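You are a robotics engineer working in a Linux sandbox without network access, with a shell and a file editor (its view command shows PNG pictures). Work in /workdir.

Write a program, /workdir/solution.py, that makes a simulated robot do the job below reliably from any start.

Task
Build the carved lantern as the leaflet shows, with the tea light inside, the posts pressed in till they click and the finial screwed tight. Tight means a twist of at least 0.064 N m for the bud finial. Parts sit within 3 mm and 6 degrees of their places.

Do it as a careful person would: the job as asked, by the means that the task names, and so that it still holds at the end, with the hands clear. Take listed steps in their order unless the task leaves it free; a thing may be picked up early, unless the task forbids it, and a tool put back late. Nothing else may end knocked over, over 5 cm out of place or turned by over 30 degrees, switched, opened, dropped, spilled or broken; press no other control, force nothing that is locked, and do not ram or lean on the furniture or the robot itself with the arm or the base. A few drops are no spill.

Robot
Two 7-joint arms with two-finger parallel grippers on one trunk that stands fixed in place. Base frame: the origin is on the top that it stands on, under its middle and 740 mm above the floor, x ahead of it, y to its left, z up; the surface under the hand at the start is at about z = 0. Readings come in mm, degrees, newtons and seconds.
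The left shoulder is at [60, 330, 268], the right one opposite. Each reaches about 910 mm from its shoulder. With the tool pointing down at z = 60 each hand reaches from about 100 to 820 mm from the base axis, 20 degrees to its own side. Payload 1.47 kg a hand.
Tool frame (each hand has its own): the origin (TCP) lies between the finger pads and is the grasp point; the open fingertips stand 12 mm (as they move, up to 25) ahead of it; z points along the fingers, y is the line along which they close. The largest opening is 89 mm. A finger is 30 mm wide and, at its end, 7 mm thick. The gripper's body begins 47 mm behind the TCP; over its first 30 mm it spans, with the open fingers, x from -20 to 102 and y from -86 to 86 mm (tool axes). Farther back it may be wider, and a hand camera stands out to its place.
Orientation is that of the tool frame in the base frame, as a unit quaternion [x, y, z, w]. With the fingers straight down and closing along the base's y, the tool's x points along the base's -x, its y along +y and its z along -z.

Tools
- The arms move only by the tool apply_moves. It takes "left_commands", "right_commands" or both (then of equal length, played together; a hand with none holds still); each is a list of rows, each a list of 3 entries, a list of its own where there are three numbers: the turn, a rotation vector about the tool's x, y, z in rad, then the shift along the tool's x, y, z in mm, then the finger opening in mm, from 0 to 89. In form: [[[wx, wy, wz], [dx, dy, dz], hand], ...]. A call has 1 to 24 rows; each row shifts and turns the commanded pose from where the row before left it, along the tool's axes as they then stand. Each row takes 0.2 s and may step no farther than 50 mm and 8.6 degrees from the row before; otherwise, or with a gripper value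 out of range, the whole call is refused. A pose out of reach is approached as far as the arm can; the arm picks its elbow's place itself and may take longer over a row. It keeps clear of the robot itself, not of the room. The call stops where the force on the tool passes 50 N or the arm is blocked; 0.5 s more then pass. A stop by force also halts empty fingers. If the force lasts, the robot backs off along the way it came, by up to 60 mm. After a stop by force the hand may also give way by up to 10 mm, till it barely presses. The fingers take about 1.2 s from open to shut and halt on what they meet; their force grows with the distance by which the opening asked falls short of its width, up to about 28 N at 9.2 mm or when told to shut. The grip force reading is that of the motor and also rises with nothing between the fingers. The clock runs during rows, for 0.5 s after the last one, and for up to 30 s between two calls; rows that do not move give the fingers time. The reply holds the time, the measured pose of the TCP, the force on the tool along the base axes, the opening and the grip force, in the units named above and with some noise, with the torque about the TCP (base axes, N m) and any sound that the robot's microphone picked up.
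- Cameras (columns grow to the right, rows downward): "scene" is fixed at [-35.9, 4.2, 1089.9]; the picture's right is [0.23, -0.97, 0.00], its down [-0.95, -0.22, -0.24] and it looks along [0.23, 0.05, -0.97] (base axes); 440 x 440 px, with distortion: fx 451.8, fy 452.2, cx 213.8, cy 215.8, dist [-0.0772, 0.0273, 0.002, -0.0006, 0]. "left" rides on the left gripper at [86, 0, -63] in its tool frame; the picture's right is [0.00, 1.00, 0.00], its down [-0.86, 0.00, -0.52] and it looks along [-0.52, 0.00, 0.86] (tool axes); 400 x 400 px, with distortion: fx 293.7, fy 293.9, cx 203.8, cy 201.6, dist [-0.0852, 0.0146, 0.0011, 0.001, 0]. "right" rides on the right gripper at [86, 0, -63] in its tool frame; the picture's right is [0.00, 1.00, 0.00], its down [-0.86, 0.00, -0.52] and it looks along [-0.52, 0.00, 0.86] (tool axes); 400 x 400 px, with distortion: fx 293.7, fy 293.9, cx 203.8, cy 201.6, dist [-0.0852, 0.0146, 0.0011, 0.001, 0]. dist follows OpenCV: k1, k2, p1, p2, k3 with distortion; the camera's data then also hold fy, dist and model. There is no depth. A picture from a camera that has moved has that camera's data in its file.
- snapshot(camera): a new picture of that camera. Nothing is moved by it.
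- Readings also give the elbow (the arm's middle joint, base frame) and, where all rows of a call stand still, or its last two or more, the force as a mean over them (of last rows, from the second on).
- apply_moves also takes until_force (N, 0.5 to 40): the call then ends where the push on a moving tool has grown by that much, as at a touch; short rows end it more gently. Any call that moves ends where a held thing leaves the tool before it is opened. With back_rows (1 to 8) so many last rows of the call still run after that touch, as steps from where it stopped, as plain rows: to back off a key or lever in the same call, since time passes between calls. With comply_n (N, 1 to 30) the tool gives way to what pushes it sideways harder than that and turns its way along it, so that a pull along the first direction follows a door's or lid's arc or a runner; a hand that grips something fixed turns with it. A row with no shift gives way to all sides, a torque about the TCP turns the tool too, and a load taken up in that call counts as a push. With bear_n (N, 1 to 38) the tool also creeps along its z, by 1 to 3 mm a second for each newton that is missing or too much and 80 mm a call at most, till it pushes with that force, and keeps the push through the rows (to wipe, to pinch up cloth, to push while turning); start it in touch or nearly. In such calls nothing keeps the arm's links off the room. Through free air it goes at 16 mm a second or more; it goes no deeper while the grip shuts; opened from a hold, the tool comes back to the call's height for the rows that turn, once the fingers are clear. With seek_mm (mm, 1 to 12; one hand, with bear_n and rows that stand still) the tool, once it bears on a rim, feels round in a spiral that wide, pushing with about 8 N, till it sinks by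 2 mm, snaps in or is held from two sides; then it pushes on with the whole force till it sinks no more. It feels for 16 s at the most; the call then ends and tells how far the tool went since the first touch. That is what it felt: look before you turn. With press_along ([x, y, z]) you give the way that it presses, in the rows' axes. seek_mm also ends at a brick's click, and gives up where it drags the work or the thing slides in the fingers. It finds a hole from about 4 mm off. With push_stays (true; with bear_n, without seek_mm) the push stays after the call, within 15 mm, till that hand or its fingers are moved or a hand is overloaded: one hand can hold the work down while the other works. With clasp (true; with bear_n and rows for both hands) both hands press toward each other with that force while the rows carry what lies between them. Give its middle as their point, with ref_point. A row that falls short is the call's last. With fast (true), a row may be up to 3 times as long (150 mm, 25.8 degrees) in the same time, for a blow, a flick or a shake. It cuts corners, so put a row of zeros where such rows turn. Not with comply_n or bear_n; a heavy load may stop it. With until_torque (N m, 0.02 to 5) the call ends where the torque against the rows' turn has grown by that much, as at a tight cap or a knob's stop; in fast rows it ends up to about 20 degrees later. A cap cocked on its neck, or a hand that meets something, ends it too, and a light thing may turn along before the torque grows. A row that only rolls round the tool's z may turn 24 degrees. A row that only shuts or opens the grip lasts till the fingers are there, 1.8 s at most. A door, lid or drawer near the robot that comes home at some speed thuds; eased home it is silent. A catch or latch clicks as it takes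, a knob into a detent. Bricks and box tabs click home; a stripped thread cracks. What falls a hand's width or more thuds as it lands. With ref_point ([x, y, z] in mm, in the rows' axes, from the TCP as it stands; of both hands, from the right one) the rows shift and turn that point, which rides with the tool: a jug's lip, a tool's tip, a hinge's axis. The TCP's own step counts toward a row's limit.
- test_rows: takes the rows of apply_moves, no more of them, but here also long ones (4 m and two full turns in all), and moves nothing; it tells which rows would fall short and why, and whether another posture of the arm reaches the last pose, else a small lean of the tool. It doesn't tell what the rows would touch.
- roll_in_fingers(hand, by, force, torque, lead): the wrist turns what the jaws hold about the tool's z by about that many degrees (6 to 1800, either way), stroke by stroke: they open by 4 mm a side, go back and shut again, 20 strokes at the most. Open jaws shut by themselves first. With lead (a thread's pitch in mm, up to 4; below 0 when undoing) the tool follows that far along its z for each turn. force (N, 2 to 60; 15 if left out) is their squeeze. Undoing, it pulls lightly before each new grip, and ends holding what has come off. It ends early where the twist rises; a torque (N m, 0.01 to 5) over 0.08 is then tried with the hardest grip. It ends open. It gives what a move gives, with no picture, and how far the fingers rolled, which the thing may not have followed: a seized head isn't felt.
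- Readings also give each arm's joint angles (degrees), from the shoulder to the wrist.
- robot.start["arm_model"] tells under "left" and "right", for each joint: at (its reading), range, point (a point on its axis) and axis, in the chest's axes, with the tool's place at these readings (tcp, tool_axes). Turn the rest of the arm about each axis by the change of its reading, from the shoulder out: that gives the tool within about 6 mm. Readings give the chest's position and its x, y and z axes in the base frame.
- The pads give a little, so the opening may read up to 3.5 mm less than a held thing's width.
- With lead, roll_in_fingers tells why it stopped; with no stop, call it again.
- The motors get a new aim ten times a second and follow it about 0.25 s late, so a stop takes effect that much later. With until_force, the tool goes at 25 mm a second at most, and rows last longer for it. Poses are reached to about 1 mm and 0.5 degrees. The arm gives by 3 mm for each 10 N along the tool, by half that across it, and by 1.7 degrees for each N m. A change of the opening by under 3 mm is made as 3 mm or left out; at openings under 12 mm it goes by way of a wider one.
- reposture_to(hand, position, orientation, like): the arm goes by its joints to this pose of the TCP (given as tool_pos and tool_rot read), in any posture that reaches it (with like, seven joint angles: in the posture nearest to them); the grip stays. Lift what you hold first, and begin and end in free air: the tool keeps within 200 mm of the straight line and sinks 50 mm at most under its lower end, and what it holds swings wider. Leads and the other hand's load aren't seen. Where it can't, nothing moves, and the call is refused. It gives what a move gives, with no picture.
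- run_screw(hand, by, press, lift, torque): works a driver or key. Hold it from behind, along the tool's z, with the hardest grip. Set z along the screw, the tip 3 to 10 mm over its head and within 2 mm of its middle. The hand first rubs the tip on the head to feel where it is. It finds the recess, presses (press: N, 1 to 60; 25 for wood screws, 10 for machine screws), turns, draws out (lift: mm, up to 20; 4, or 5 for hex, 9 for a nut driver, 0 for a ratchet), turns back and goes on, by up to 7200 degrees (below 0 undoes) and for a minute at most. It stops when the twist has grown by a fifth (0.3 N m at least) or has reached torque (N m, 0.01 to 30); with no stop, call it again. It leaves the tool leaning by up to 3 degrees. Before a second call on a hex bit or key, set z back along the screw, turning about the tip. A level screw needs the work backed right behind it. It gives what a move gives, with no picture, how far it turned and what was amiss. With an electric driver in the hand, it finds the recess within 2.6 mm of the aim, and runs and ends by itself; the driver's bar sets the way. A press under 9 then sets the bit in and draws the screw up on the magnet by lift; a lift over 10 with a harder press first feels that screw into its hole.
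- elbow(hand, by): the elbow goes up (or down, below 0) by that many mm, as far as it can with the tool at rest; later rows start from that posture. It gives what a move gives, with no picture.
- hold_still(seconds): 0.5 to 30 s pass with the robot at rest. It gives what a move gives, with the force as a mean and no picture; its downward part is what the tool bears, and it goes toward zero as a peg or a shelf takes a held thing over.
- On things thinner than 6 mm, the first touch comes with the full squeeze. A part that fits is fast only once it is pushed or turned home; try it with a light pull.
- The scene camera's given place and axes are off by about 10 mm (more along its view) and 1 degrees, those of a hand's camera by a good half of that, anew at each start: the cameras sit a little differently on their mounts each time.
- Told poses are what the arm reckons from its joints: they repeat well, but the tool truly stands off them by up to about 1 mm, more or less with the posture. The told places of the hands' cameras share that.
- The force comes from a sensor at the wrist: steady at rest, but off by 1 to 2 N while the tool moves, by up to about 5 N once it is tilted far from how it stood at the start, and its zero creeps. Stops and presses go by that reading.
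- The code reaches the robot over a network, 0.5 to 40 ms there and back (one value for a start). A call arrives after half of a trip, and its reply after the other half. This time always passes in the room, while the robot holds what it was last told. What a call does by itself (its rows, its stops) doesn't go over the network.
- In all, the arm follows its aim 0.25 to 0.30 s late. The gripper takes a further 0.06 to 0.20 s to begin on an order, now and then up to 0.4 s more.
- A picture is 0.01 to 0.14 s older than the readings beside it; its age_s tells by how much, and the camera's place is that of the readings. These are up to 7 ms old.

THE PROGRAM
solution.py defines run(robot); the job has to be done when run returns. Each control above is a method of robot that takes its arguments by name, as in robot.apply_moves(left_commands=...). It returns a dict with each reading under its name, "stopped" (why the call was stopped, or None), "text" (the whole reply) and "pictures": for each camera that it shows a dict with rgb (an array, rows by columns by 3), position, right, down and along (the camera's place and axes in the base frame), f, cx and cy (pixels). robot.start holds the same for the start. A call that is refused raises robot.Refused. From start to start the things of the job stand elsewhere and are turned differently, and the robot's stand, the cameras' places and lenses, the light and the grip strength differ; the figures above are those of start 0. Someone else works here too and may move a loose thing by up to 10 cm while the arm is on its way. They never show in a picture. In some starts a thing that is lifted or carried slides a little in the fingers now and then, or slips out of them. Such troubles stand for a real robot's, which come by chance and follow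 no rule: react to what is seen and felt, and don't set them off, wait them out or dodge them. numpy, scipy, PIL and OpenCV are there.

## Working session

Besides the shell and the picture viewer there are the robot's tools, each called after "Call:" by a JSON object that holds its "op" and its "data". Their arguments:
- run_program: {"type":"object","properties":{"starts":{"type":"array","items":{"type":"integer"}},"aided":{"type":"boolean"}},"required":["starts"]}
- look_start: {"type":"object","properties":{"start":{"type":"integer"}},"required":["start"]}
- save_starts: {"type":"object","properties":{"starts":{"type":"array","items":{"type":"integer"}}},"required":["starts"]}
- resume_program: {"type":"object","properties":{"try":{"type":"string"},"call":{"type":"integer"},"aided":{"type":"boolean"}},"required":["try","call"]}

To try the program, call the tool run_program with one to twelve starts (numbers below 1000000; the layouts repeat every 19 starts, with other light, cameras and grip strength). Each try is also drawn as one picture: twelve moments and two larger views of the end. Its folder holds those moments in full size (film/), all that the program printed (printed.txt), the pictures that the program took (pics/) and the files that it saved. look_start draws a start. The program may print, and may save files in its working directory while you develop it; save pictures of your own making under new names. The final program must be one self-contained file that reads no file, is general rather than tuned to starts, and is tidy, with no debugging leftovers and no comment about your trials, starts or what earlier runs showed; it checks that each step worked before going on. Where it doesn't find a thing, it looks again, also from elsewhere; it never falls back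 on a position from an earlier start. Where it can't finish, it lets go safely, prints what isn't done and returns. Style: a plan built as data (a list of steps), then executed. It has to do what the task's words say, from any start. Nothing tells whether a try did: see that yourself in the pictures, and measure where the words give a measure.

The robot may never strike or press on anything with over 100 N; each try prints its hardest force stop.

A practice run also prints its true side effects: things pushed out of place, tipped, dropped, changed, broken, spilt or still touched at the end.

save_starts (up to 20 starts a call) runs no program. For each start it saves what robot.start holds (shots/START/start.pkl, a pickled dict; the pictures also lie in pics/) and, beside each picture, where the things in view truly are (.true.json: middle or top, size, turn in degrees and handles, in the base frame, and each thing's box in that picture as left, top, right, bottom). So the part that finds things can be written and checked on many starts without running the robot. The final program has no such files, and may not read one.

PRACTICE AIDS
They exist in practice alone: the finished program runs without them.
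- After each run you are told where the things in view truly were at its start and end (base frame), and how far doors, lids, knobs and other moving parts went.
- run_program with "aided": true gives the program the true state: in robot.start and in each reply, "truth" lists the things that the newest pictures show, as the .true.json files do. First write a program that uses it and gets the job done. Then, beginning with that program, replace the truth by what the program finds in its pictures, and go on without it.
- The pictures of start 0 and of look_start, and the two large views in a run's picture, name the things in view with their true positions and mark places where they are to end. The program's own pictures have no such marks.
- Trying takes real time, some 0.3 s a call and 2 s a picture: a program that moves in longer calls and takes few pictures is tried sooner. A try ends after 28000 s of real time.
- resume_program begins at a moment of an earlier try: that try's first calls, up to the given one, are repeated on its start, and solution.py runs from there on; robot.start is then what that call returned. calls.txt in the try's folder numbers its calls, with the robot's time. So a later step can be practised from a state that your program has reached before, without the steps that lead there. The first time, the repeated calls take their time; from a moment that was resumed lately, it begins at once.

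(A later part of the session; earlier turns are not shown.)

```bash
cd /workdir; cat src/e_find.py src/f_calib.py
```

```text
# ---------------------------------------------------------------- finding things on the table

# Colours as log(red / green), log(blue / green) and log(green), each less that of the table.
REDWOOD, DARK_WOOD, PALE_WOOD = (0.55, -0.07, 0.0), (0.34, 0.07, -0.35), (0.29, -0.12, 0.3)
BRASS, GILT, WAX = (0.36, -0.92, 0.1), (0.37, -0.6, 0.4), (0.12, 0.12, 0.85)
MAT = (0.37, 0.35, 0.55)
COLOUR_SPREAD = (0.1, 0.16, 0.45)
TABLE_CHROMA = (-0.05, -0.23)

LEAFLET_SECTION = ((0, 0), (134, 268), (200, 268), (200, 0))      # x from its foot, and z
CLUTTER_HEIGHT = 28.0

CELL = 3.0
CELLS = np.stack(np.meshgrid(np.arange(30, 720, CELL), steps(690, CELL), indexing="ij"), axis=-1)


class Thing:
    """Something on the table. pose is None while its place is unknown."""

    def __init__(self, name, shape, colour=None, symmetry=90, rests=(np.eye(4),), rack=None):
        self.name, self.shape, self.colour = name, shape, colour
        self.symmetry = symmetry        # the turn about its axis after which it looks the same; 0 if round
        self.rests = rests              # the ways in which it can lie on the table, the usual one first
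        self.rack = rack                # the rack that is made for it
        self.racked = False             # whether it stands in that rack
        self.pose = None
        self.seat = None                # its pose on the base, once it is part of the lantern

    def alike(self, frame):
        """The poses in which it looks the same as in this one."""
        return [frame @ at(yaw=yaw) for yaw in range(0, 360, self.symmetry or 15)]

    def matches(self, frame, other):
        """Whether it looks about the same in the two poses."""
        return any(norm(coords(inv(other) @ same) / (8, 8, 8, 12, 12, 12)) < 1 for same in self.alike(frame))

    def period(self, rest):
        """The turn on the table after which it looks the same in that rest."""
        return self.symmetry if abs(rest[2, 2]) > 0.999 else 360


def cells_in(view, z):
    """The pixels at which the view shows level z over the table's cells, and which cells it shows."""
    points = np.dstack([CELLS, np.full(CELLS.shape[:2], z)])
    pixels = view.project(points).astype(np.float32)
    seen = view.inside(pixels)
    seen[seen] = ~view.hidden(points[seen], view.fingers, 2)
    return pixels, seen


@functools.lru_cache(32)
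def tints(view):
    """The colour of each pixel, less that of the table."""
    red, green, blue = cv2.split(np.log(cv2.blur(view.rgb, (2, 2)) + 6))
    colours = cv2.merge([red - green, blue - green, green])
    pixels, seen = cells_in(view, 0)
    samples, table = cv2.remap(colours, pixels, None, cv2.INTER_LINEAR)[seen], np.r_[TABLE_CHROMA, 0]
    for radius in (0.17, 0.12, 0.08, 0.08):
        bare = norm(samples[:, :2] - table[:2], axis=1) < radius
        table = np.median(samples[bare], axis=0) if bare.any() else table
    return colours - table.astype(np.float32)


def overhead(view, z):
    """The colours that the view shows at level z over the table's cells, and which cells it shows."""
    pixels, seen = cells_in(view, z)
    return cv2.remap(tints(view), pixels, None, cv2.INTER_LINEAR), seen


def likeness(colours, thing):
    return np.exp(-0.5 * (((colours - thing.colour) / COLOUR_SPREAD) ** 2).sum(axis=-1))


def stencil(shape):
    """A filter that responds to a patch with the shape's outline."""
    outline = shape.edges[:, 1::-1] / CELL
    half = int(np.abs(outline).max()) + 6
    inner = np.zeros((2 * half + 1,) * 2, np.uint8)
    cv2.fillConvexPoly(inner, cv2.convexHull(np.rint(16 * (outline + half)).astype(np.int32)), 1, shift=4)
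    ring = cv2.dilate(inner, np.ones((9, 9))) - cv2.dilate(inner, np.ones((3, 3)))
    return (inner / inner.sum() - 0.7 * ring / ring.sum()).astype(np.float32)


def patches(view, thing, rest):
    """Poses at which a patch has the thing's colour and outline, each with the strength of that match."""
    shape = moved(thing.shape, rest)
    colours, seen = overhead(view, min(22.0, 0.8 * shape.edges[:, 2].max()))
    alike = seen * likeness(colours, thing)
    if alike.max() < 0.5:
        return
    period = thing.period(rest)
    yaws = np.arange(0, max(1, min(period, 180)), 10)
    responses = np.stack([cv2.filter2D(alike, -1, stencil(moved(shape, at(yaw=yaw)))) for yaw in yaws])
    best = responses.max(axis=0)
    for _ in range(3):
        cell = np.unravel_index(best.argmax(), best.shape)
        if best[cell] < 0.17:
            return
        for yaw in np.arange(yaws[responses[:, cell[0], cell[1]].argmax()], max(period, 1), 180):
            yield at(*CELLS[cell], 0, yaw), best[cell]
        best = best * (norm(CELLS - CELLS[cell], axis=2) > 45)


def settle(views, shape, spot, others, reach, turn):
    """Fit a shape that stands level near the spot; it may be off by reach and by turn."""
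    grid = (steps(reach, max(1.5, reach / 7)),) * 2 + (0, 0, 0, steps(turn, max(2, turn / 5)))
    spot = search(views, shape, spot, grid, others)
    return refine(views, shape, spot, (4, 4, 0, 0, 0, 4 if turn else 0), others)


def find(views, thing, rests, others):
    """The pose at which the views agree best that the thing lies in one of these rests, or None."""
    poses, scores = [], []
    for view, rest in itertools.product(views, rests):
        shape = moved(thing.shape, rest)
        turn = 1000 / norm(shape.edges[:, :2], axis=1).max() if thing.period(rest) else 0
        for spot, strength in patches(view, thing, rest):
            fit = settle([view], shape, spot, others, 12, turn)
            points = carry(fit.pose, shape.edges[:, :3])
            shown = view.inside(view.project(points)).mean() * (clearance(points, others) > -6)
            poses.append(fit.pose @ rest)
            scores.append(fit.score * shown * min(1.0, 0.4 + strength) * (fit.count > 15))
    if max(scores, default=0) < 0.5:
        return None
    poses, scores = np.array(poses), np.array(scores)
    alike = (norm(poses[:, None, :3, 3] - poses[:, :3, 3], axis=2) < 25) & (poses[:, :3, 2] @ poses[:, :3, 2].T > 0.9)
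    votes = (alike @ scores ** 4 + scores ** 4) * (scores >= 0.5)
    print("find", thing.name, coords(poses[votes.argmax()]), scores[votes.argmax()].round(2), votes.max().round(2), (votes * ~alike[votes.argmax()]).max().round(2))  # dev
    return poses[votes.argmax()]


def skin(shape, rng, count=200):
    """Points spread over the shape's hull, and the hull's normals there."""
    hull = ConvexHull(shape.edges[:, :3])
    corners = hull.points[hull.simplices]
    areas = norm(np.cross(corners[:, 1] - corners[:, 0], corners[:, 2] - corners[:, 0]), axis=1)
    faces = np.searchsorted(np.cumsum(areas) / areas.sum(), (np.arange(count) + 0.5) / count)
    return (rng.dirichlet((1, 1, 1), count)[..., None] * corners[faces]).sum(axis=1), hull.equations[faces, :3]


def odds(view, thing, others, backdrop):
    """For each pixel, from 1 where it shows the thing's colour to -1 where it rules the thing out."""
    value = np.clip(4 * likeness(tints(view), thing) - 1, -1, 1)
    ground = view.on_level(np.indices(value.shape).T[::2, ::2], 0)
    for solids, weight in (others, 0.6), (backdrop + view.fingers, 0.0):
        covered = np.uint8(view.hidden(ground, solids, 1)).reshape(np.array(value.shape) // 2)
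        value = np.where(cv2.resize(covered, value.shape), weight * value.clip(min=0), value)
    return cv2.GaussianBlur(value, (0, 0), 1.5)


def silhouettes(views, maps, shape, rng):
    """Poses, in any orientation, at which the shape's silhouette gathers the most odds from the maps."""
    points, normals = skin(shape, rng)
    middle = points.mean(axis=0)

    def gathered(frames):
        turn, total = np.swapaxes(frames[..., :3, :3], -1, -2), 0
        world, facing = (points - middle) @ turn + frames[..., None, :3, 3], normals @ turn
        for view, values in zip(views, maps):
            pixels = view.project(world)
            columns, rows = np.moveaxis(np.rint(pixels).astype(int).clip(0, len(values) - 1), -1, 0)
            slant = np.abs(np.einsum("...k,...k", facing, unit(world[..., :1, :] - view.eye)))
            total += (values[rows, columns] * view.inside(pixels) * slant).mean(axis=-1)
        return total

    seeds = [view.on_level(rng.choice(np.argwhere(values.T > 0.35), 1200), rng.uniform(10, 200, (1200, 1)))
             for view, values in zip(views, maps) if values.max() > 0.35]
    if not seeds:
        return []
    frames = poses_of(np.c_[np.vstack(seeds), Rotation.random(1200 * len(seeds), rng).as_rotvec(degrees=True)])
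    frames = frames[np.argsort(-gathered(frames))[:40]]
    spread = np.r_[3 * [0.4 * norm(points - middle, axis=1).max()], 40, 40, 40]
    for scale in np.geomspace(1, 0.05, 16):
        changes = rng.normal(size=(len(frames), 50, 6)) * spread * scale * np.linspace(0, 1, 50)[:, None]
        tries = frames[:, None] @ poses_of(changes)
        frames = tries[np.arange(len(frames)), gathered(tries).argmax(axis=1)]
    print("   gathered", np.sort(gathered(frames))[::-4])  # dev
    return frames[np.argsort(-gathered(frames))] @ pose(-middle)


def find_astray(views, thing, others, backdrop):
    """The best fit of a thing that may lie anyhow, on the table or on something else; or None."""
    maps, shape = [odds(view, thing, others, backdrop) for view in views], thing.shape
    middle, size = shape.edges[:, :3].mean(axis=0), norm(np.ptp(shape.edges[:, :3], axis=0))
    tilts = steps(min(16, 900 / size), min(8, 450 / size))
    grid = (steps(6, 3), steps(6, 3), steps(6, 3), tilts, tilts, tilts if thing.symmetry else 0)
    starts, fits = [], []
    for start in silhouettes(views, maps, shape, np.random.default_rng(0)):
        if len(starts) < 10 and not any(thing.matches(start, other) for other in starts):
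            starts.append(start)
            fit = refine(views, shape, search(views, shape, start, grid, others, middle),
                         (5, 5, 5, 6, 6, 6 * bool(thing.symmetry)), others, middle)
            points = carry(fit.pose, shape.edges[:, :3])
            gap = min(clearance(points, others, 40), points[:, 2].min())
            print("   astray", carry(start, middle).round(), round(lean_of(start)), "->", carry(fit.pose, middle).round(), round(lean_of(fit.pose)), round(fit.score, 2), fit.count, round(gap))  # dev
            if -10 < gap < CLUTTER_HEIGHT:
                fits.append(fit)
    return max(fits, key=merit, default=None)


def merit(fit):
    return fit.score ** 2 * fit.count * (fit.score > 0.45)


def share(views, test):
    """For each of the table's cells, the share of the views that show it in a colour which passes the test."""
    looks = [overhead(view, 0) for view in views]
    return sum(seen & test(colours) for colours, seen in looks) / np.maximum(sum(seen for _, seen in looks), 1)


def tinted(chroma, darkest, brightest):
    return lambda c: (norm(c[..., :2] - chroma, axis=2) < 0.2) & (darkest < c[..., 2]) & (c[..., 2] < brightest)


def scenery(views, known):
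    """Bodies for the wall, tents for the leaflets and low blocks for other clutter; and some bare spots."""
    bare = cv2.morphologyEx(np.uint8(share(views, tinted((0, 0), -9, 0.6)) > 0), cv2.MORPH_CLOSE, np.ones((3, 3)))
    roomy = CELL * cv2.distanceTransform(bare, cv2.DIST_L2, 3) > 50
    roomy &= (np.abs(CELLS[..., 0] - 340) < 190) & (np.abs(CELLS[..., 1]) < 520)
    paper = share(views, tinted(WAX[:2], 0.35, 9))
    unknown = (bare == 0) & (share(views, tinted(MAT[:2], -9, 9)) == 0) & (np.abs(CELLS[..., 0] - 370) < 260)
    for planes, z in itertools.product(known, (10, 30)):
        unknown &= (CELLS @ planes[:, :2].T + z * planes[:, 2] + planes[:, 3]).max(axis=2) > 12
    count, labels = cv2.connectedComponents(cv2.morphologyEx(np.uint8(unknown), cv2.MORPH_OPEN, np.ones((3, 3))))
    wall = CELLS[bare.mean(axis=1) > 0.2, :, 0].max(initial=FRONT)
    bodies = block((wall, 2000), (-2000, 2000), (0, 2000)).solids
    for blob in (labels == label for label in range(1, count)):
        if paper[blob].mean() > 0.4 and blob.sum() > 150:
            cells = CELLS[blob | (cv2.dilate(np.uint8(blob), np.ones((5, 13))) > 0) & (paper > 0.9)]
            (foot, right), (_, left) = cells.min(axis=0) - 2, cells.max(axis=0) + 2
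            bodies += solid([(foot + x, y, z) for x, z in LEAFLET_SECTION for y in (right, left)]).solids
        elif blob.sum() > 14:
            cells = CELLS[cv2.dilate(np.uint8(blob), np.ones((5, 5))) > 0]
            bodies += solid([np.c_[cells, np.full(len(cells), z)] for z in (0, CLUTTER_HEIGHT)]).solids
    return bodies, list(CELLS[::10, ::10][roomy[::10, ::10]])

# ---------------------------------------------------------------- camera calibration

# Wrist turn, pitch, distance and the base's place off the picture's middle.
CALIBRATION_VIEWS = ((-110, 31, 250, (70, -45)), (-110, 0, 250, (-60, -30)), (-40, -8, 270, (0, 20)),
                     (-40, 31, 250, (-75, -50)), (40, 31, 250, (0, 50)), (40, 5, 250, (70, -50)),
                     (110, -8, 270, (0, -40)), (110, 31, 250, (-70, -45)))


def solve_mount(sightings, base):
    """The camera's pose on the tool and the base's pose that agree best with all sightings.

    A sighting holds the tool's pose, the base's pose in the camera's frame and that fit's information.
    """
    top = at(z=BASE_TOP)
    arm_error = np.diag(np.array([0.3, 0.3, 0.3, 0.08, 0.08, 0.08]) ** 2)
    whiten = [inv(np.linalg.cholesky(inv(information + 1e-3 * np.eye(6)) + arm_error))
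              for _, _, information in sightings]

    def poses(values):
        return MOUNT @ pose(values[:3], values[3:6]), base @ at(values[6], values[7], 0, values[8])

    def misfit(values):
        mount, where = poses(values)
        gaps = [w @ coords(inv(tool @ mount @ seen @ top) @ where @ top)
                for w, (tool, seen, _) in zip(whiten, sightings)]
        return np.r_[np.concatenate(gaps), values / np.array([6, 6, 6, 0.7, 0.7, 0.7, 30, 30, 10])]

    result = least_squares(misfit, np.zeros(9), loss="soft_l1", f_scale=2.0)
    return (*poses(result.x), np.abs(result.fun[:-9]).max())


def sight_base(view, base, others, reach):
    grid = (steps(reach, 1.5), steps(reach, 1.5), steps(reach / 2, 8), 0, 0, steps(reach / 4, 2))
    rough = search([view], BASE, base, grid, others)
    rough = refine([view], BASE, rough, (5, 5, 10, 1, 1, 3), others, (0, 0, BASE_TOP))
    fit = refine([view], joined(MORTISES, block((-65, 65), (-65, 65), (0, BASE_TOP))), rough.pose,
                 (5, 5, 10, 3, 3, 3), others, (0, 0, BASE_TOP))
    if rough.score > 0.55 and fit.score > 0.7 and fit.count > 60:
        return view.tool, inv(view.camera) @ fit.pose, fit.information
    return None


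def calibrate(hand, base, others):
    """Find the camera's true place on the hand from views of the bare base. Returns the base's pose."""
    sightings, worst, hand.mount = [], 0.0, MOUNT
    views = CALIBRATION_VIEWS[::1 if hand.polar(hand.aim)[2] < 0 else -1]
    for twist, pitch, distance, aside in views:
        middle = carry(base, (0, 0, BASE_TOP))
        tool = hand.facing(middle, hand.outward(middle) + twist, pitch, distance, aside)
        while tool[2, 3] < 180:
            distance += 10
            tool = hand.facing(middle, hand.outward(middle) + twist, pitch, distance, aside)
        if not hand.visit(tool, 180):
            continue
        sighting = sight_base(hand.look(), base, others, 8 if len(sightings) > 2 else 20)
        if sighting:
            sightings.append(sighting)
            hand.mount, base, worst = solve_mount(sightings, base)
        print("calib", hand.side, bool(sighting), coords(inv(MOUNT) @ hand.mount), coords(base), worst)  # dev
    if len(sightings) < 5 or worst > 6:
        raise Failed(f"the {hand.side} camera could not be calibrated")
    return base
```

```bash
cd /workdir; cat src/g_bench.py; sed -n 1,200p src/h_job.py
```

```text
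# ---------------------------------------------------------------- the table with all that is on it

SURVEY_SPOTS = ((200, 10, 50), (400, 90, 0), (400, 360, 0), (260, 520, 0))      # x, y and wrist turn, left hand
OTHER_SPOTS = ((300, 0, -40), (480, 220, 40), (230, 210, -40), (480, 480, -40), (130, 560, 0))
SURVEY_HEIGHT = 470.0

POLE = joined(turned((55, 0), (55, 40), count=12), block((-50, 55), (-35, 35), (0, 85)),
              turned((26, 0), (26, 1200), count=12))
COLUMNS = [moved(turned((58, 0), (58, 330), count=12), at(*axis)) for axis in SHOULDERS.values()]
UNSEEN = [block((-500, 1000), (660 * side, 1500 * side), (0, 270)) for side in (1, -1)]
FIXTURES = joined(POLE, *COLUMNS, *UNSEEN).solids


def lying(middle, height):
    """The pose of a part on its side, with the middle of its axis at that height over the origin."""
    return pose((middle, 0, height), (0, -90, 0))


def racked(rack, part, z):
    return joined(rack, *[moved(part, at(slot, 0, z)) for slot in RACK_SLOTS])


class Bench:
    """The hands, the things of the job and what is known of their places."""

    def __init__(self, robot):
        readings = dict(robot.start)
        self.hands = [Hand(robot, readings, side) for side in ("left", "right")]
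        self.busy = min(self.hands, key=lambda hand: hand.sign * hand.aim[1, 3])
        self.base = Thing("base", joined(BASE, opening(circle(24.5, BASE_TOP, 36))), REDWOOD)
        self.base.seat = np.eye(4)
        self.cup = Thing("cup", CUP, BRASS, 0)
        self.light = Thing("tea light", LIGHT, WAX, 0)
        self.frame = Thing("top frame", FRAME, REDWOOD)
        self.roof = Thing("roof", ROOF, DARK_WOOD)
        self.finial = Thing("finial", FINIAL, GILT, 0, (lying(22.5, 14.5), np.eye(4)))
        self.post_rack = Thing("post rack", racked(POST_RACK, POST, POST_FOOT), PALE_WOOD, 180)
        self.panel_rack = Thing("panel rack", racked(PANEL_RACK, PANEL, PANEL_FOOT), PALE_WOOD, 180)
        self.posts = [Thing("post", POST, REDWOOD, 90, (lying(POST_LENGTH / 2, 11),), self.post_rack) for _ in RACK_SLOTS]
        self.panels = [Thing("panel", PANEL, PALE_WOOD, 180, (lying(PANEL_HEIGHT / 2, 3),), self.panel_rack)
                       for _ in RACK_SLOTS]
        self.slots = {}                 # for each rack, the poses of the parts in it
        self.racks = self.post_rack, self.panel_rack
        self.lantern = [self.base]      # the parts that are put together, in their order
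        self.things = [self.base, self.frame, self.roof, self.panel_rack, self.post_rack, self.cup, self.light,
                       self.finial, *self.posts, *self.panels]
        self.scenery = []               # bodies for whatever else is on the table
        self.spots = []                 # places where something can be set down
        self.tried = defaultdict(list)  # for each hand, the poses that it has tried in the present step

    def solids(self, *but):
        """The bodies of all things whose places are known, but those named."""
        return [body for thing in self.things if thing.pose is not None and thing not in but
                for body in moved(thing.shape, thing.pose).solids]

    def park(self, hand):
        if norm(hand.aim[:3, 3] - hand.home[:3, 3]) > 10:
            hand.go(hand.home, HIGH)
            if not hand.poised(exactly=True):
                hand.unwind(hand.home)

    def other(self, hand):
        return self.hands[hand is self.hands[0]]

    def use(self, hand):
        """Make room for this hand."""
        self.park(self.other(hand))
        self.busy = hand

    def look_down(self, hand, spot, twist=0.0):
        """A picture straight down on a spot of the table, in a list that is empty if the hand can't get there."""
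        tool = hand.facing((*spot, 0), hand.outward((*spot, 0)) + twist * hand.sign, 31, SURVEY_HEIGHT)
        self.use(hand)
        return [hand.look()] if hand.visit(tool, HIGH) else []

    def overview(self, spots):
        """Pictures of the whole table, by each hand on its own side."""
        views = []
        for hand in sorted(self.hands, key=lambda h: h is not self.busy):
            for x, y, twist in spots[::-1 if hand.sign * hand.aim[1, 3] > 400 else 1]:
                views += self.look_down(hand, (x, y * hand.sign), twist)
        return views

    def lookouts(self, spot=None):
        """Sets of pictures in which to look for something: first from around the spot, then all over the table."""
        if spot is not None:
            spot = np.clip(spot, (170, -520), (520, 520))
            hand = min(self.hands, key=lambda h: abs(norm(h.shoulder - spot) - 380) + 1000 * bool(h.load))
            hand.opening, around = 0, at(*spot, 0, hand.outward((*spot, 0)))
            yield [view for turn in (-100, 0, 100)
                   for view in self.look_down(hand, (around @ at(yaw=turn) @ at(125))[:2, 3], 0.6 * turn * hand.sign)]
        for spots in SURVEY_SPOTS, OTHER_SPOTS:
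            yield self.overview(spots)

    def spot_in(self, views, thing):
        """The best fit of a loose thing in the views, or None."""
        others = self.solids(thing)
        flat = find(views, thing, thing.rests, others)
        fits = [] if flat is None else [refine(views, thing.shape, flat, (0.01,) * 6, others)]
        print("flat", [(round(fit.score, 2), fit.count) for fit in fits])  # dev
        if not any(fit.score > 0.75 for fit in fits):
            astray = find_astray(views, thing, others, self.scenery + FIXTURES)
            fits += [astray] if astray and not (fits and thing.matches(flat, astray.pose)) else []
        return max(filter(merit, fits), key=merit, default=None)

    def locate(self, thing, spot=None):
        """Find a loose thing anew, beginning at the spot. What shows far from the spot is looked at again."""
        thing.pose = None
        for views in self.lookouts(spot):
            fit = self.spot_in(views, thing)
            if fit and (spot is None or norm(fit.pose[:2, 3] - spot) > 170):
                fit = self.spot_in(next(self.lookouts(fit.pose[:2, 3])), thing)
            if fit:
                sunk = carry(fit.pose, thing.shape.edges[:, :3])[:, 2].min()
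                thing.pose = at(z=-sunk * (sunk < 2)) @ fit.pose
                print("located", thing.name, carry(thing.pose, (0, 0, thing.shape.edges[:, 2].max() / 2)).round(), round(lean_of(thing.pose)), round(fit.score, 2), fit.count)  # dev
                return
        raise Failed(f"the {thing.name} is nowhere to be seen")

    def locate_lantern(self):
        """Find the lantern anew, near where it stood."""
        parts = self.lantern
        shape = joined(*[moved(part.shape, part.seat) for part in parts])
        for views in self.lookouts(self.base.pose[:2, 3]):
            views = sorted(views, key=lambda view: norm(view.eye - self.base.pose[:3, 3]))[:2]
            others = self.solids(*parts)
            spot = search(views[:1], shape, self.base.pose, (steps(114, 3), steps(114, 3), 0, 0, 0, steps(45, 3)), others)
            fit = settle(views, shape, spot, others, 4, 4)
            print("lantern", coords(fit.pose), fit.score, fit.count)  # dev
            if fit.score > 0.5:
                for part in parts:
                    part.pose = fit.pose @ part.seat
                return
        raise Failed("the lantern is nowhere to be seen")

    def find_all(self, things, views, lookouts):
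        """Find the things in the views, adding more views for as long as one of them is missing."""
        for more in itertools.chain([[]], lookouts):
            views += more
            for thing in things:
                thing.pose = find(views, thing, thing.rests[:1], self.solids(thing))
            missing = [thing.name for thing in things if thing.pose is None]
            if not missing:
                return
        raise Failed(f"the {missing[0]} is nowhere to be seen")

    def review(self):
        """Look over the table afresh, for the loose things and for whatever else is on it."""
        views = self.overview(SURVEY_SPOTS)
        for thing in self.things:
            if thing.pose is not None and thing.seat is None and not thing.racked and thing not in self.racks:
                if refine(views, thing.shape, thing.pose, (2,) * 6, self.solids(thing)).score < 0.45:
                    self.locate(thing, thing.pose[:2, 3])
        self.scenery, self.spots = scenery(views, self.solids() + FIXTURES)

    def survey(self):
        """Find the base, calibrate both cameras on it, and find everything else."""
        views, lookouts = [], self.lookouts()
        for thing in self.things:
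            thing.pose = None
        self.find_all([self.base], views, lookouts)
        for rack in self.racks:
            rack.pose = find(views, rack, rack.rests, ())
        for hand in sorted(self.hands, key=lambda h: h is not self.busy):
            self.use(hand)
            self.base.pose = calibrate(hand, self.base.pose, self.solids(self.base))
        self.find_all([self.frame, self.roof, *self.racks, self.cup, self.light, self.finial], views, lookouts)
        for rack, shape, parts, z in ((self.post_rack, POST_RACK, self.posts, POST_FOOT),
                                      (self.panel_rack, PANEL_RACK, self.panels, PANEL_FOOT)):
            rack.pose = settle(views, rack.shape, rack.pose, self.solids(rack), 3, 2).pose
            rack.shape, self.slots[rack] = shape, [at(slot, 0, z) for slot in RACK_SLOTS]
            for part, slot in zip(parts, self.slots[rack]):
                part.pose, part.racked = rack.pose @ slot, True
        self.scenery, self.spots = scenery(views, self.solids() + FIXTURES)


# ---------------------------------------------------------------- handling the parts

# pose: the tool in the thing's frame; opening: of the fingers before they shut; width: of what they then hold;
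# back: how far behind the grip the hand pauses for a look; leeway: by how much the width may differ;
# lean: how the thing is tipped when it is stood on its foot, to rock upright as the fingers open.
Grip = namedtuple("Grip", "pose opening width back leeway lean", defaults=[4.0, np.eye(4)])

# How a part goes into a seat. entry: how far above its seat it can first meet a rim; inside: the height under
# which it is past that rim; forces: with which it is lowered home, one after the other; standoff: how far the hand
# stands back to look past the part.
Entry = namedtuple("Entry", "entry inside forces standoff")

# grips: by which a part is put into one of the seats on its support; spare: further grips, for turning it over;
# under: grips of its underside; rough: grips in which it may turn, good only for getting it out of a cramped place.
Fitting = namedtuple("Fitting", "grips seats entry spare under rough", defaults=[[], [], []])

# A hand takes the thing from the pose start by the grip, and puts it at the pose goal.
Carry = namedtuple("Carry", "hand thing grip start goal final")

# Sideways offsets with which a part is offered to its place, one for each attempt.
OFFERS = ((0, 0), (0, 0), (0.8, 0), (0, 0.8), (-0.8, 0), (0, -0.8), (1.5, 1.5), (-1.5, -1.5), (1.5, -1.5), (-1.5, 1.5))
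SLIDE_ROOM = 42.0       # kept free under a held part between two looks, as it may slide down in the fingers
SEATED = 2.2            # a part stands no higher than this above its seat
RACKING = Entry(18, 10, (4,), 0)
DETOUR = 6.0            # the cost of setting a part down on its way
AWKWARD = 30.0          # a cost at which it is worth looking for such a detour
PASSING = (400, 0, 360) # where one hand passes a part to the other
FINISHED = joined(block((-62, 62), (-62, 62), (0, 148)), moved(ROOF, at(z=140.5)))      # the lantern's bulk


def leaning(place, grip):
    """How a thing is tipped when it is set down at that place by that grip."""
    return grip.lean if lean_of(place) < 45 else np.eye(4)


class Handling(Bench):
    """Reaching for things, taking them and putting them somewhere."""

    # ------------------------------------------------------------ room and reach

    def room(self, points, solids, limit=25.0):
        """The least distance, up to the limit, from the points to the solids, the robot's stand and the scenery."""
        return clearance(points, solids + FIXTURES + self.scenery, limit)

    def strain(self, hand, tool, opening):
        """How awkward it is for the arm to come down to this pose of the tool; infinite where it can't."""
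        if tool[2, 2] > -0.45 or (hand_points(round(opening)) @ tool[2, :3]).min() + tool[2, 3] < 0.8:
            return math.inf
        if not hand.can_hold(tool):
            return math.inf
        posture, across = hand.posture(tool), max(-hand.sign * tool[1, 3] - 120, 0)
        tried = sum(norm(coords(inv(tool) @ other) / (10, 10, 10, 25, 25, 25)) < 1 for other in self.tried[hand.side])
        return ((posture.joints[6] / 120) ** 4 + (posture.joints[4] / 60) ** 2 + (posture.span / 450) ** 4
                + (FOLDED / posture.span) ** 4 + (max(25 - hand.elbow_room(tool), 0) / 8) ** 2
                + lean_of(tool @ DOWN) / 8 * (1 + across / 120) + 3 * tried)

    def squeeze(self, hand, tool, opening, solids):
        """How tight it is for the hand to come down to this pose; infinite where it would touch something."""
        points, arm = carry(tool, hand_points(round(opening))), hand.arm(tool)
        arm_room = min(self.room(arm, solids, 60.0), arm[:, 2].min())
        if arm_room < 8:
            return math.inf
        shifts = (0, 0, 0), (0, 0, 30), (0, 0, 90), -55 * tool[:3, 2]
        room = self.room(np.vstack([points + shift for shift in shifts]), solids, 20.0)
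        return ((20 - room) / 8) ** 2 + ((60 - arm_room) / 15) ** 2 if room > 3 else math.inf

    def approach(self, hand, thing, place, hold, opening, solids, standoff=0.0):
        """The least cost of having the thing at that place and the tool at hold in its frame; and its pose for that."""
        least, best = math.inf, None
        options = [(self.strain(hand, frame @ hold, opening), frame) for frame in thing.alike(place)]
        for cost, frame in sorted(options, key=lambda option: option[0]):
            if cost < least:
                cost += self.squeeze(hand, frame @ hold, opening, solids)
                cost += norm(off_columns(thing.shape, frame @ hold @ at(-standoff) @ inv(hold))) / 10
            if cost < least:
                least, best = cost, frame
        return least, best

    # ------------------------------------------------------------ planning a carry

    def stops(self, thing, rests):
        """Poses at which the thing can be set down: in its rack, or in these rests on open spots of the table."""
        solids, chosen, start = self.solids(thing), [], (self.busy.aim if thing.pose is None else thing.pose)[:2, 3]

        def openness(spot):
            room = self.room(np.array([(*spot, z) for z in (5.0, 60.0, 120.0)]), solids, 110.0)
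            return room + min(norm(spot - self.base.pose[:2, 3]) - 240, 0) - 0.1 * norm(spot - start)

        for spot in sorted(self.spots, key=openness, reverse=True):
            if len(chosen) < 10 and all(norm(spot - other) > 100 for other in chosen):
                chosen.append(spot)
        places = [at(*spot, 0, yaw) @ rest for spot in chosen for rest in rests
                  for yaw in range(0, max(thing.period(rest), 1), 30)]
        places = [place for place in places if self.room(carry(place, thing.shape.edges[:, :3]), solids) > 20]
        return places + self.vacant([thing.rack.pose @ slot for slot in self.slots.get(thing.rack, ())])

    def vacant(self, places):
        taken = np.array([thing.pose[:3, 3] for thing in self.things if thing.pose is not None])
        return [place for place in places if norm(taken - place[:3, 3], axis=1).min() > 3]

    def crowding(self, thing, place):
        """How much the thing, put there, would be in the way of picking up the others."""
        return sum((110 / max(30.0, norm(other.pose[:2, 3] - place[:2, 3]))) ** 4 for other in self.things
                   if other is not thing and other.pose is not None and other not in self.racks and not other.racked)

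    def plan(self, things, fitting, goals):
        """The first carry of the easiest way to bring one of the things, all of a kind, to one of the goals.

        Where no single carry does that well, the thing is set down on the way, up to three times.
        """
        ways = [(hand, grip) for hand in self.hands for grip in fitting.grips + fitting.spare]

        def table(places, cell):
            """For each place and each way, the cost and the thing's pose."""
            cells = [cell(place, hand, grip) for place in places for hand, grip in ways]
            return np.reshape([cost for cost, _ in cells], (-1, len(ways))), [frame for _, frame in cells]

        def pick(thing, hand, grip):
            if thing is self.busy.load:
                return (0 if hand is self.busy and grip is hand.hold else math.inf), None
            cost, frame = self.approach(hand, thing, thing.pose, grip.pose, grip.opening, self.solids(thing))
            return cost + 0.5 * (hand is not self.busy), frame

        def seat(place, hand, grip):
            if not any(grip is other for other in fitting.grips):
                return math.inf, None
            return self.approach(hand, thing, place, grip.pose, grip.width + 16, solids, fitting.entry.standoff)

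        def stop(place, hand, grip):
            return self.approach(hand, thing, place, leaning(place, grip) @ grip.pose, grip.opening, solids + finished)

        things = [self.busy.load] if self.busy.load else things
        picks, starts = table(things, pick)
        thing = things[picks.min(axis=1).argmin()]
        solids, finished = self.solids(thing), moved(FINISHED, self.base.pose).solids
        ends, frames = table(goals, seat)
        upright = [rest for rest in thing.rests if lean_of(rest) < 45]
        for rests, rounds in (upright, 1), (thing.rests, 3):
            if (picks.min(axis=0) + ends.min(axis=0)).min() > AWKWARD and picks.min() < math.inf:
                places = self.stops(thing, rests)
                costs, poses = table(places, stop)
                extra = DETOUR + np.array([self.crowding(thing, place) for place in places])
                for _ in range(rounds):
                    onward = extra + (costs + ends.min(axis=0)).min(axis=1)
                    ends, frames = np.vstack([ends, costs + onward[:, None]]), frames + poses
        totals = picks.min(axis=0) + ends.min(axis=0)
        if totals.min() == math.inf:
            raise NoWay(f"there is no way to carry the {thing.name}")
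        way = totals.argmin()
        first, last = picks[:, way].argmin(), ends[:, way].argmin()
        hand, grip = ways[way]
        print("plan", thing.name, hand.side, totals.min().round(2), "load" if self.busy.load else hand.posture(starts[first * len(ways) + way] @ grip.pose).joints.round(), hand.posture(frames[last * len(ways) + way] @ leaning(frames[last * len(ways) + way], grip) @ grip.pose).joints.round())  # dev
        return Carry(hand, things[first], grip, starts[first * len(ways) + way], frames[last * len(ways) + way],
                     last < len(goals))

    def plan_aside(self, thing, grips):
        """The easiest carry that takes the thing, by one of the grips, to where it can be set down."""
        def cost(grip):
            solids = self.solids(thing)
            return min(self.approach(hand, thing, thing.pose, grip.pose, grip.opening, solids)[0] for hand in self.hands)

        grips = [self.busy.hold] if self.busy.load else sorted(grips, key=cost)[:4]
        return self.plan([thing], Fitting(grips, [], RACKING), self.stops(thing, thing.rests))._replace(final=False)

    def travel(self, hand, goal):
        """Take the hand to the goal, over everything that is on the table."""
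        solids = self.solids()
        tallest = max(carry(t.pose, t.shape.edges[:, :3])[:, 2].max() for t in self.things if t.pose is not None)
        hang = max(tool[2, 3] - points(tool)[:, 2].min() for tool in (hand.aim, goal) for points in (hand.outline, hand.arm))
        for height in tallest + hang + (SLIDE_ROOM if hand.load else 25) + np.array([0, 45, 105]):
            poses = [tool for tool in hand.across(goal, height) if tool[2, 3] > height - 1]
            if all(self.room(points(tool), solids) > 10 for tool in poses for points in (hand.outline, hand.arm)):
                break
        hand.go(goal, height, exactly=self.room(hand.arm(goal), solids, 80.0) < 80)

    # ------------------------------------------------------------ looking

    def cover(self, hand, view, *but):
        """The solids that may hide something in the view."""
        load = moved(hand.load.shape, view.tool @ hand.held).solids if hand.load else []
        return self.solids(*but) + load

    def sight(self, hand, view, things, reach):
        """Fit things that stand together to the view and correct their poses. Returns how far off they were."""
        lead = things[0]
        spot = at(*carry(lead.pose, lead.shape.edges[:, :3]).mean(axis=0)[:2])
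        shape = joined(*[moved(thing.shape, inv(spot) @ thing.pose) for thing in things])
        turns = lead.symmetry or lean_of(lead.pose) > 30
        grid = (steps(reach, 1.5), steps(reach, 1.5), 0, 0, 0, steps(reach, 1.5) if turns else 0)
        print("sight", lead.name, end="")  # dev
        fit = follow([view], shape, spot, (0.8, 0.8, 0.3, 0, 0, 0.5 * bool(turns)), grid,
                     self.cover(hand, view, *things))
        if fit.score < 0.33:
            raise Moved(lead)
        if fit.count < 15:
            return 0.0
        for thing in things:
            thing.pose = fit.pose @ inv(spot) @ thing.pose
```

```bash
cd /workdir; sed -n 200,400p src/h_job.py
```

```text
            thing.pose = fit.pose @ inv(spot) @ thing.pose
        return norm(fit.pose[:2, 3] - spot[:2, 3]) + 0.3 * abs(yaw_of(fit.pose))

    def sight_load(self, hand, view):
        """Fit the held thing to the view: it may have slid and tipped between the fingers. Returns how far it slid."""
        shape, tips = moved(hand.load.shape, hand.held), bool(hand.load.symmetry)
        slack = np.array([0.5, 0.3, 0.4, 0.2 * tips, 0.3 * tips, 0.3 * tips])
        grid = (steps(5, 1), 0, steps(8, 1), 0, steps(18, 1.5) if tips else 0, 0)
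        overlap = fingertip(hand.width) - shape.edges[:, 2].min()
        print("load", end="")  # dev
        best = follow([view], shape, view.tool, slack, grid)
        for slide in np.arange(13, min(overlap, SLIDE_ROOM + 10), 13):
            fit = refine([view], shape, search([view], shape, view.tool @ at(z=slide), grid), 3.0 * (slack > 0))
            print("   slide", slide, coords(inv(view.tool) @ fit.pose), round(fit.score, 2), fit.count)  # dev
            best = fit if fit.score > best.score + 0.1 else best
        change = inv(view.tool) @ best.pose
        hand.held = change @ hand.held
        return norm(change[:3, 3])

    def rise(self, hand, thing):
        """How far above its pose the thing shows; infinite if it doesn't show there."""
        view = hand.look()
        print("rise", thing.name, end="")  # dev
        fit = follow([view], thing.shape, thing.pose, (0.6, 0.6, 1, 0, 0, 0.5 * bool(thing.symmetry)),
                     (0, 0, np.arange(-2.0, SLIDE_ROOM), 0, 0, 0), self.cover(hand, view, thing))
        return fit.pose[2, 3] - thing.pose[2, 3] if fit.score > 0.33 else math.inf

    # ------------------------------------------------------------ taking and placing

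    def take(self, hand, thing, grip):
        """Pick the thing up."""
        hand.opening, reach = grip.opening, 1.5 if thing.racked else 6
        self.tried[hand.side].append(thing.pose @ grip.pose)
        self.travel(hand, thing.pose @ grip.pose @ at(z=-grip.back))
        if self.sight(hand, hand.look(), [thing], reach) > 6:
            raise Moved(thing)
        goal = thing.pose @ grip.pose
        hand.line(goal @ at(z=8 - grip.back))
        try:
            if hand.ease(goal, 5, 8) or self.sight(hand, hand.look(), [thing], reach) > 3:
                raise Moved(thing)
            hand.grip(0)
            if abs(hand.width - grip.width) > grip.leeway:
                hand.grip(grip.opening)
                raise Moved(thing)
        except Moved:
            hand.line(goal @ at(z=-grip.back))
            raise
        x, _, z, _, pitch, _ = coords(inv(hand.tool) @ thing.pose @ grip.pose)      # the pads take up the rest
        if not thing.racked:
            self.spots.append(carry(thing.pose, thing.shape.edges[:, :3]).mean(axis=0)[:2])
        hand.load, hand.hold, hand.held = thing, grip, pose((x, 0, z), (0, pitch, 0)) @ inv(grip.pose)
        thing.pose, thing.racked = None, False
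        hand.heard = ""
        free = hand.feasible(hand.lifted(5))
        hand.move(hand.straight(free, 8) + hand.straight(at(z=20) @ free, 8, free))

    def offer(self, hand, support, seat, way):
        """Lower the held part into its seat on the support, the first of some things that stand together.

        Returns the height above the seat at which it stopped.
        """
        def tool_for(height, offset=(0, 0), standoff=0.0):
            tool = support[0].pose @ seat @ at(*offset, height) @ inv(hand.held)
            return hand.feasible(tool @ at(-standoff)) if standoff else tool

        def height():
            print("  at", coords(inv(support[0].pose @ seat) @ hand.tool @ hand.held))  # dev
            return (inv(support[0].pose @ seat) @ hand.tool @ hand.held)[2, 3]

        def look(reach):
            view = hand.look()
            self.sight_load(hand, view)
            self.sight(hand, view, support, reach)

        clear = way.entry + (25 if way.standoff else SLIDE_ROOM)
        self.tried[hand.side].append(tool_for(0))
        self.travel(hand, tool_for(clear, standoff=way.standoff))
        look(9)
        for number, offset in enumerate(OFFERS):
            if not way.standoff:
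                hand.ease(tool_for(way.entry + 7), 4)
                look(3)
            elif number:
                hand.line(tool_for(clear), 12)
                hand.line(tool_for(clear, standoff=way.standoff), 25)
                look(3)
            hand.line(tool_for(clear if way.standoff else way.entry + 7, offset), 12)
            print("offer", offset)  # dev
            if not hand.ease(tool_for(way.entry + 2, offset), 4):
                if not hand.ease(tool_for(way.inside - 3, offset), 3, 1.0):
                    break
            if self.sight_load(hand, hand.look()) < 2:
                if height() > way.inside:
                    hand.bear(5)
                if height() > way.inside:
                    hand.bear(5, seek_mm=2)
            if height() < way.inside:
                break
            hand.line(hand.lifted(6))
        else:
            raise Failed(f"the {hand.load.name} does not go into its place")
        for force in way.forces:
            hand.lower(max(height(), 0) + 25, force, 3.0)
            if height() < SEATED:
                break
        return height()

    def let_go(self, hand, opening):
        hand.load.pose, hand.load = hand.tool @ hand.held, None
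        hand.grip(opening)

    def set_down(self, hand, goal):
        """Set the held thing down, in its rack or on the table, and see that it stays there."""
        thing, rack, lean = hand.load, hand.load.rack, leaning(goal, hand.hold)
        racking = bool(rack) and lean_of(goal) < 45

        def tool_for(height):
            return at(z=height) @ goal @ lean @ inv(hand.held)

        if racking:
            self.offer(hand, [rack], inv(rack.pose) @ goal, RACKING)
        else:
            self.tried[hand.side].append(tool_for(0))
            self.travel(hand, tool_for(SLIDE_ROOM))
            self.sight_load(hand, hand.look())
            if not hand.ease(tool_for(4), 4):
                hand.lower(20, 2, 1.0)
        print("set down", coords(inv(goal) @ hand.tool @ hand.held @ inv(lean)))  # dev
        if hand.tool[2, 3] > tool_for(25)[2, 3]:
            hand.line(hand.lifted(SLIDE_ROOM), 15)
            raise Failed(f"something is in the way of setting the {thing.name} down")
        self.let_go(hand, hand.hold.opening)
        thing.pose = goal if racking else placed(goal, (*(thing.pose @ inv(lean))[:2, 3], goal[2, 3]))
        thing.racked = racking
        hand.line(hand.aim @ at(z=-hand.hold.back), 10)
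        self.sight(hand, hand.look(), [thing], 1.5 if racking else 6)

    def turn_over(self, thing, fitting):
        """Take an upturned thing by its underside, and pass it to the other hand."""
        if not self.busy.load:
            solids = self.solids(thing)
            options = [(*self.approach(hand, thing, thing.pose, grip.pose, grip.opening, solids), hand, grip)
                       for hand in self.hands for grip in fitting.under]
            cost, start, hand, grip = min(options, key=lambda option: option[0])
            if cost == math.inf:
                raise NoWay(f"there is no way to take the {thing.name}")
            self.use(hand)
            thing.pose = start
            self.take(hand, thing, grip)
        giver, taker, grip = self.busy, self.other(self.busy), fitting.grips[0]
        goals = [frame @ inv(giver.held) for frame in thing.alike(pose(PASSING, (90 * giver.sign, 0, 0)))]
        giver.go(min(goals, key=lambda goal: abs(giver.posture(goal).joints[6])), HIGH + giver.hang)
        self.sight_load(giver, giver.look())
        fingers = moved(finger_shape(giver.width), giver.tool).solids
        goals = [frame @ grip.pose for frame in thing.alike(giver.tool @ giver.held)]
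        goal = min(goals, key=lambda goal: abs(taker.posture(goal).joints[6])
                   - 30 * clearance(carry(goal, hand_points(grip.opening)), fingers, 8.0))
        taker.opening = grip.opening
        taker.go(goal @ at(z=-110), HIGH)
        taker.line(goal @ at(z=-35))
        taker.ease(goal, 4)
        taker.grip(0)
        if abs(taker.width - grip.width) > grip.leeway:
            taker.grip(grip.opening)
            taker.line(goal @ at(z=-110))
            raise Blocked(f"the {taker.side} hand did not get hold of the {thing.name}")
        taker.load, taker.hold, taker.held = thing, grip, inv(taker.tool) @ goal @ inv(grip.pose)
        giver.load, self.busy = None, taker
        giver.grip(giver.hold.opening)
        giver.line(giver.aim @ at(z=-80))
        self.park(giver)
        taker.go(tool_at(PASSING, taker.outward(PASSING)), HIGH + taker.hang)

    def fetch(self, parts, fitting, goals, ready_only=False):
        """Take one of the parts in a grip that fits one of the goals. Returns that last carry, still to be done."""
        for _ in range(5):
            for part in parts:
                if part.pose is None and part is not self.busy.load:
                    self.locate(part)
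            try:
                move = self.plan(parts, fitting, goals)
            except NoWay:
                load = self.busy.load
                if fitting.under and lean_of(DOWN @ self.busy.held if load else parts[0].pose) > 90:
                    self.turn_over(parts[0], fitting)
                    continue
                if not (fitting.rough or load):
                    raise
                move = self.plan_aside(load or parts[0], fitting.rough)
            if move.final and ready_only:
                return move
            self.use(move.hand)
            if move.hand.load is None:
                move.thing.pose = move.start
                self.take(move.hand, move.thing, move.grip)
            if move.final:
                return move
            self.set_down(move.hand, move.goal)
        raise NoWay(f"the {parts[0].name} does not come to lie well")
```

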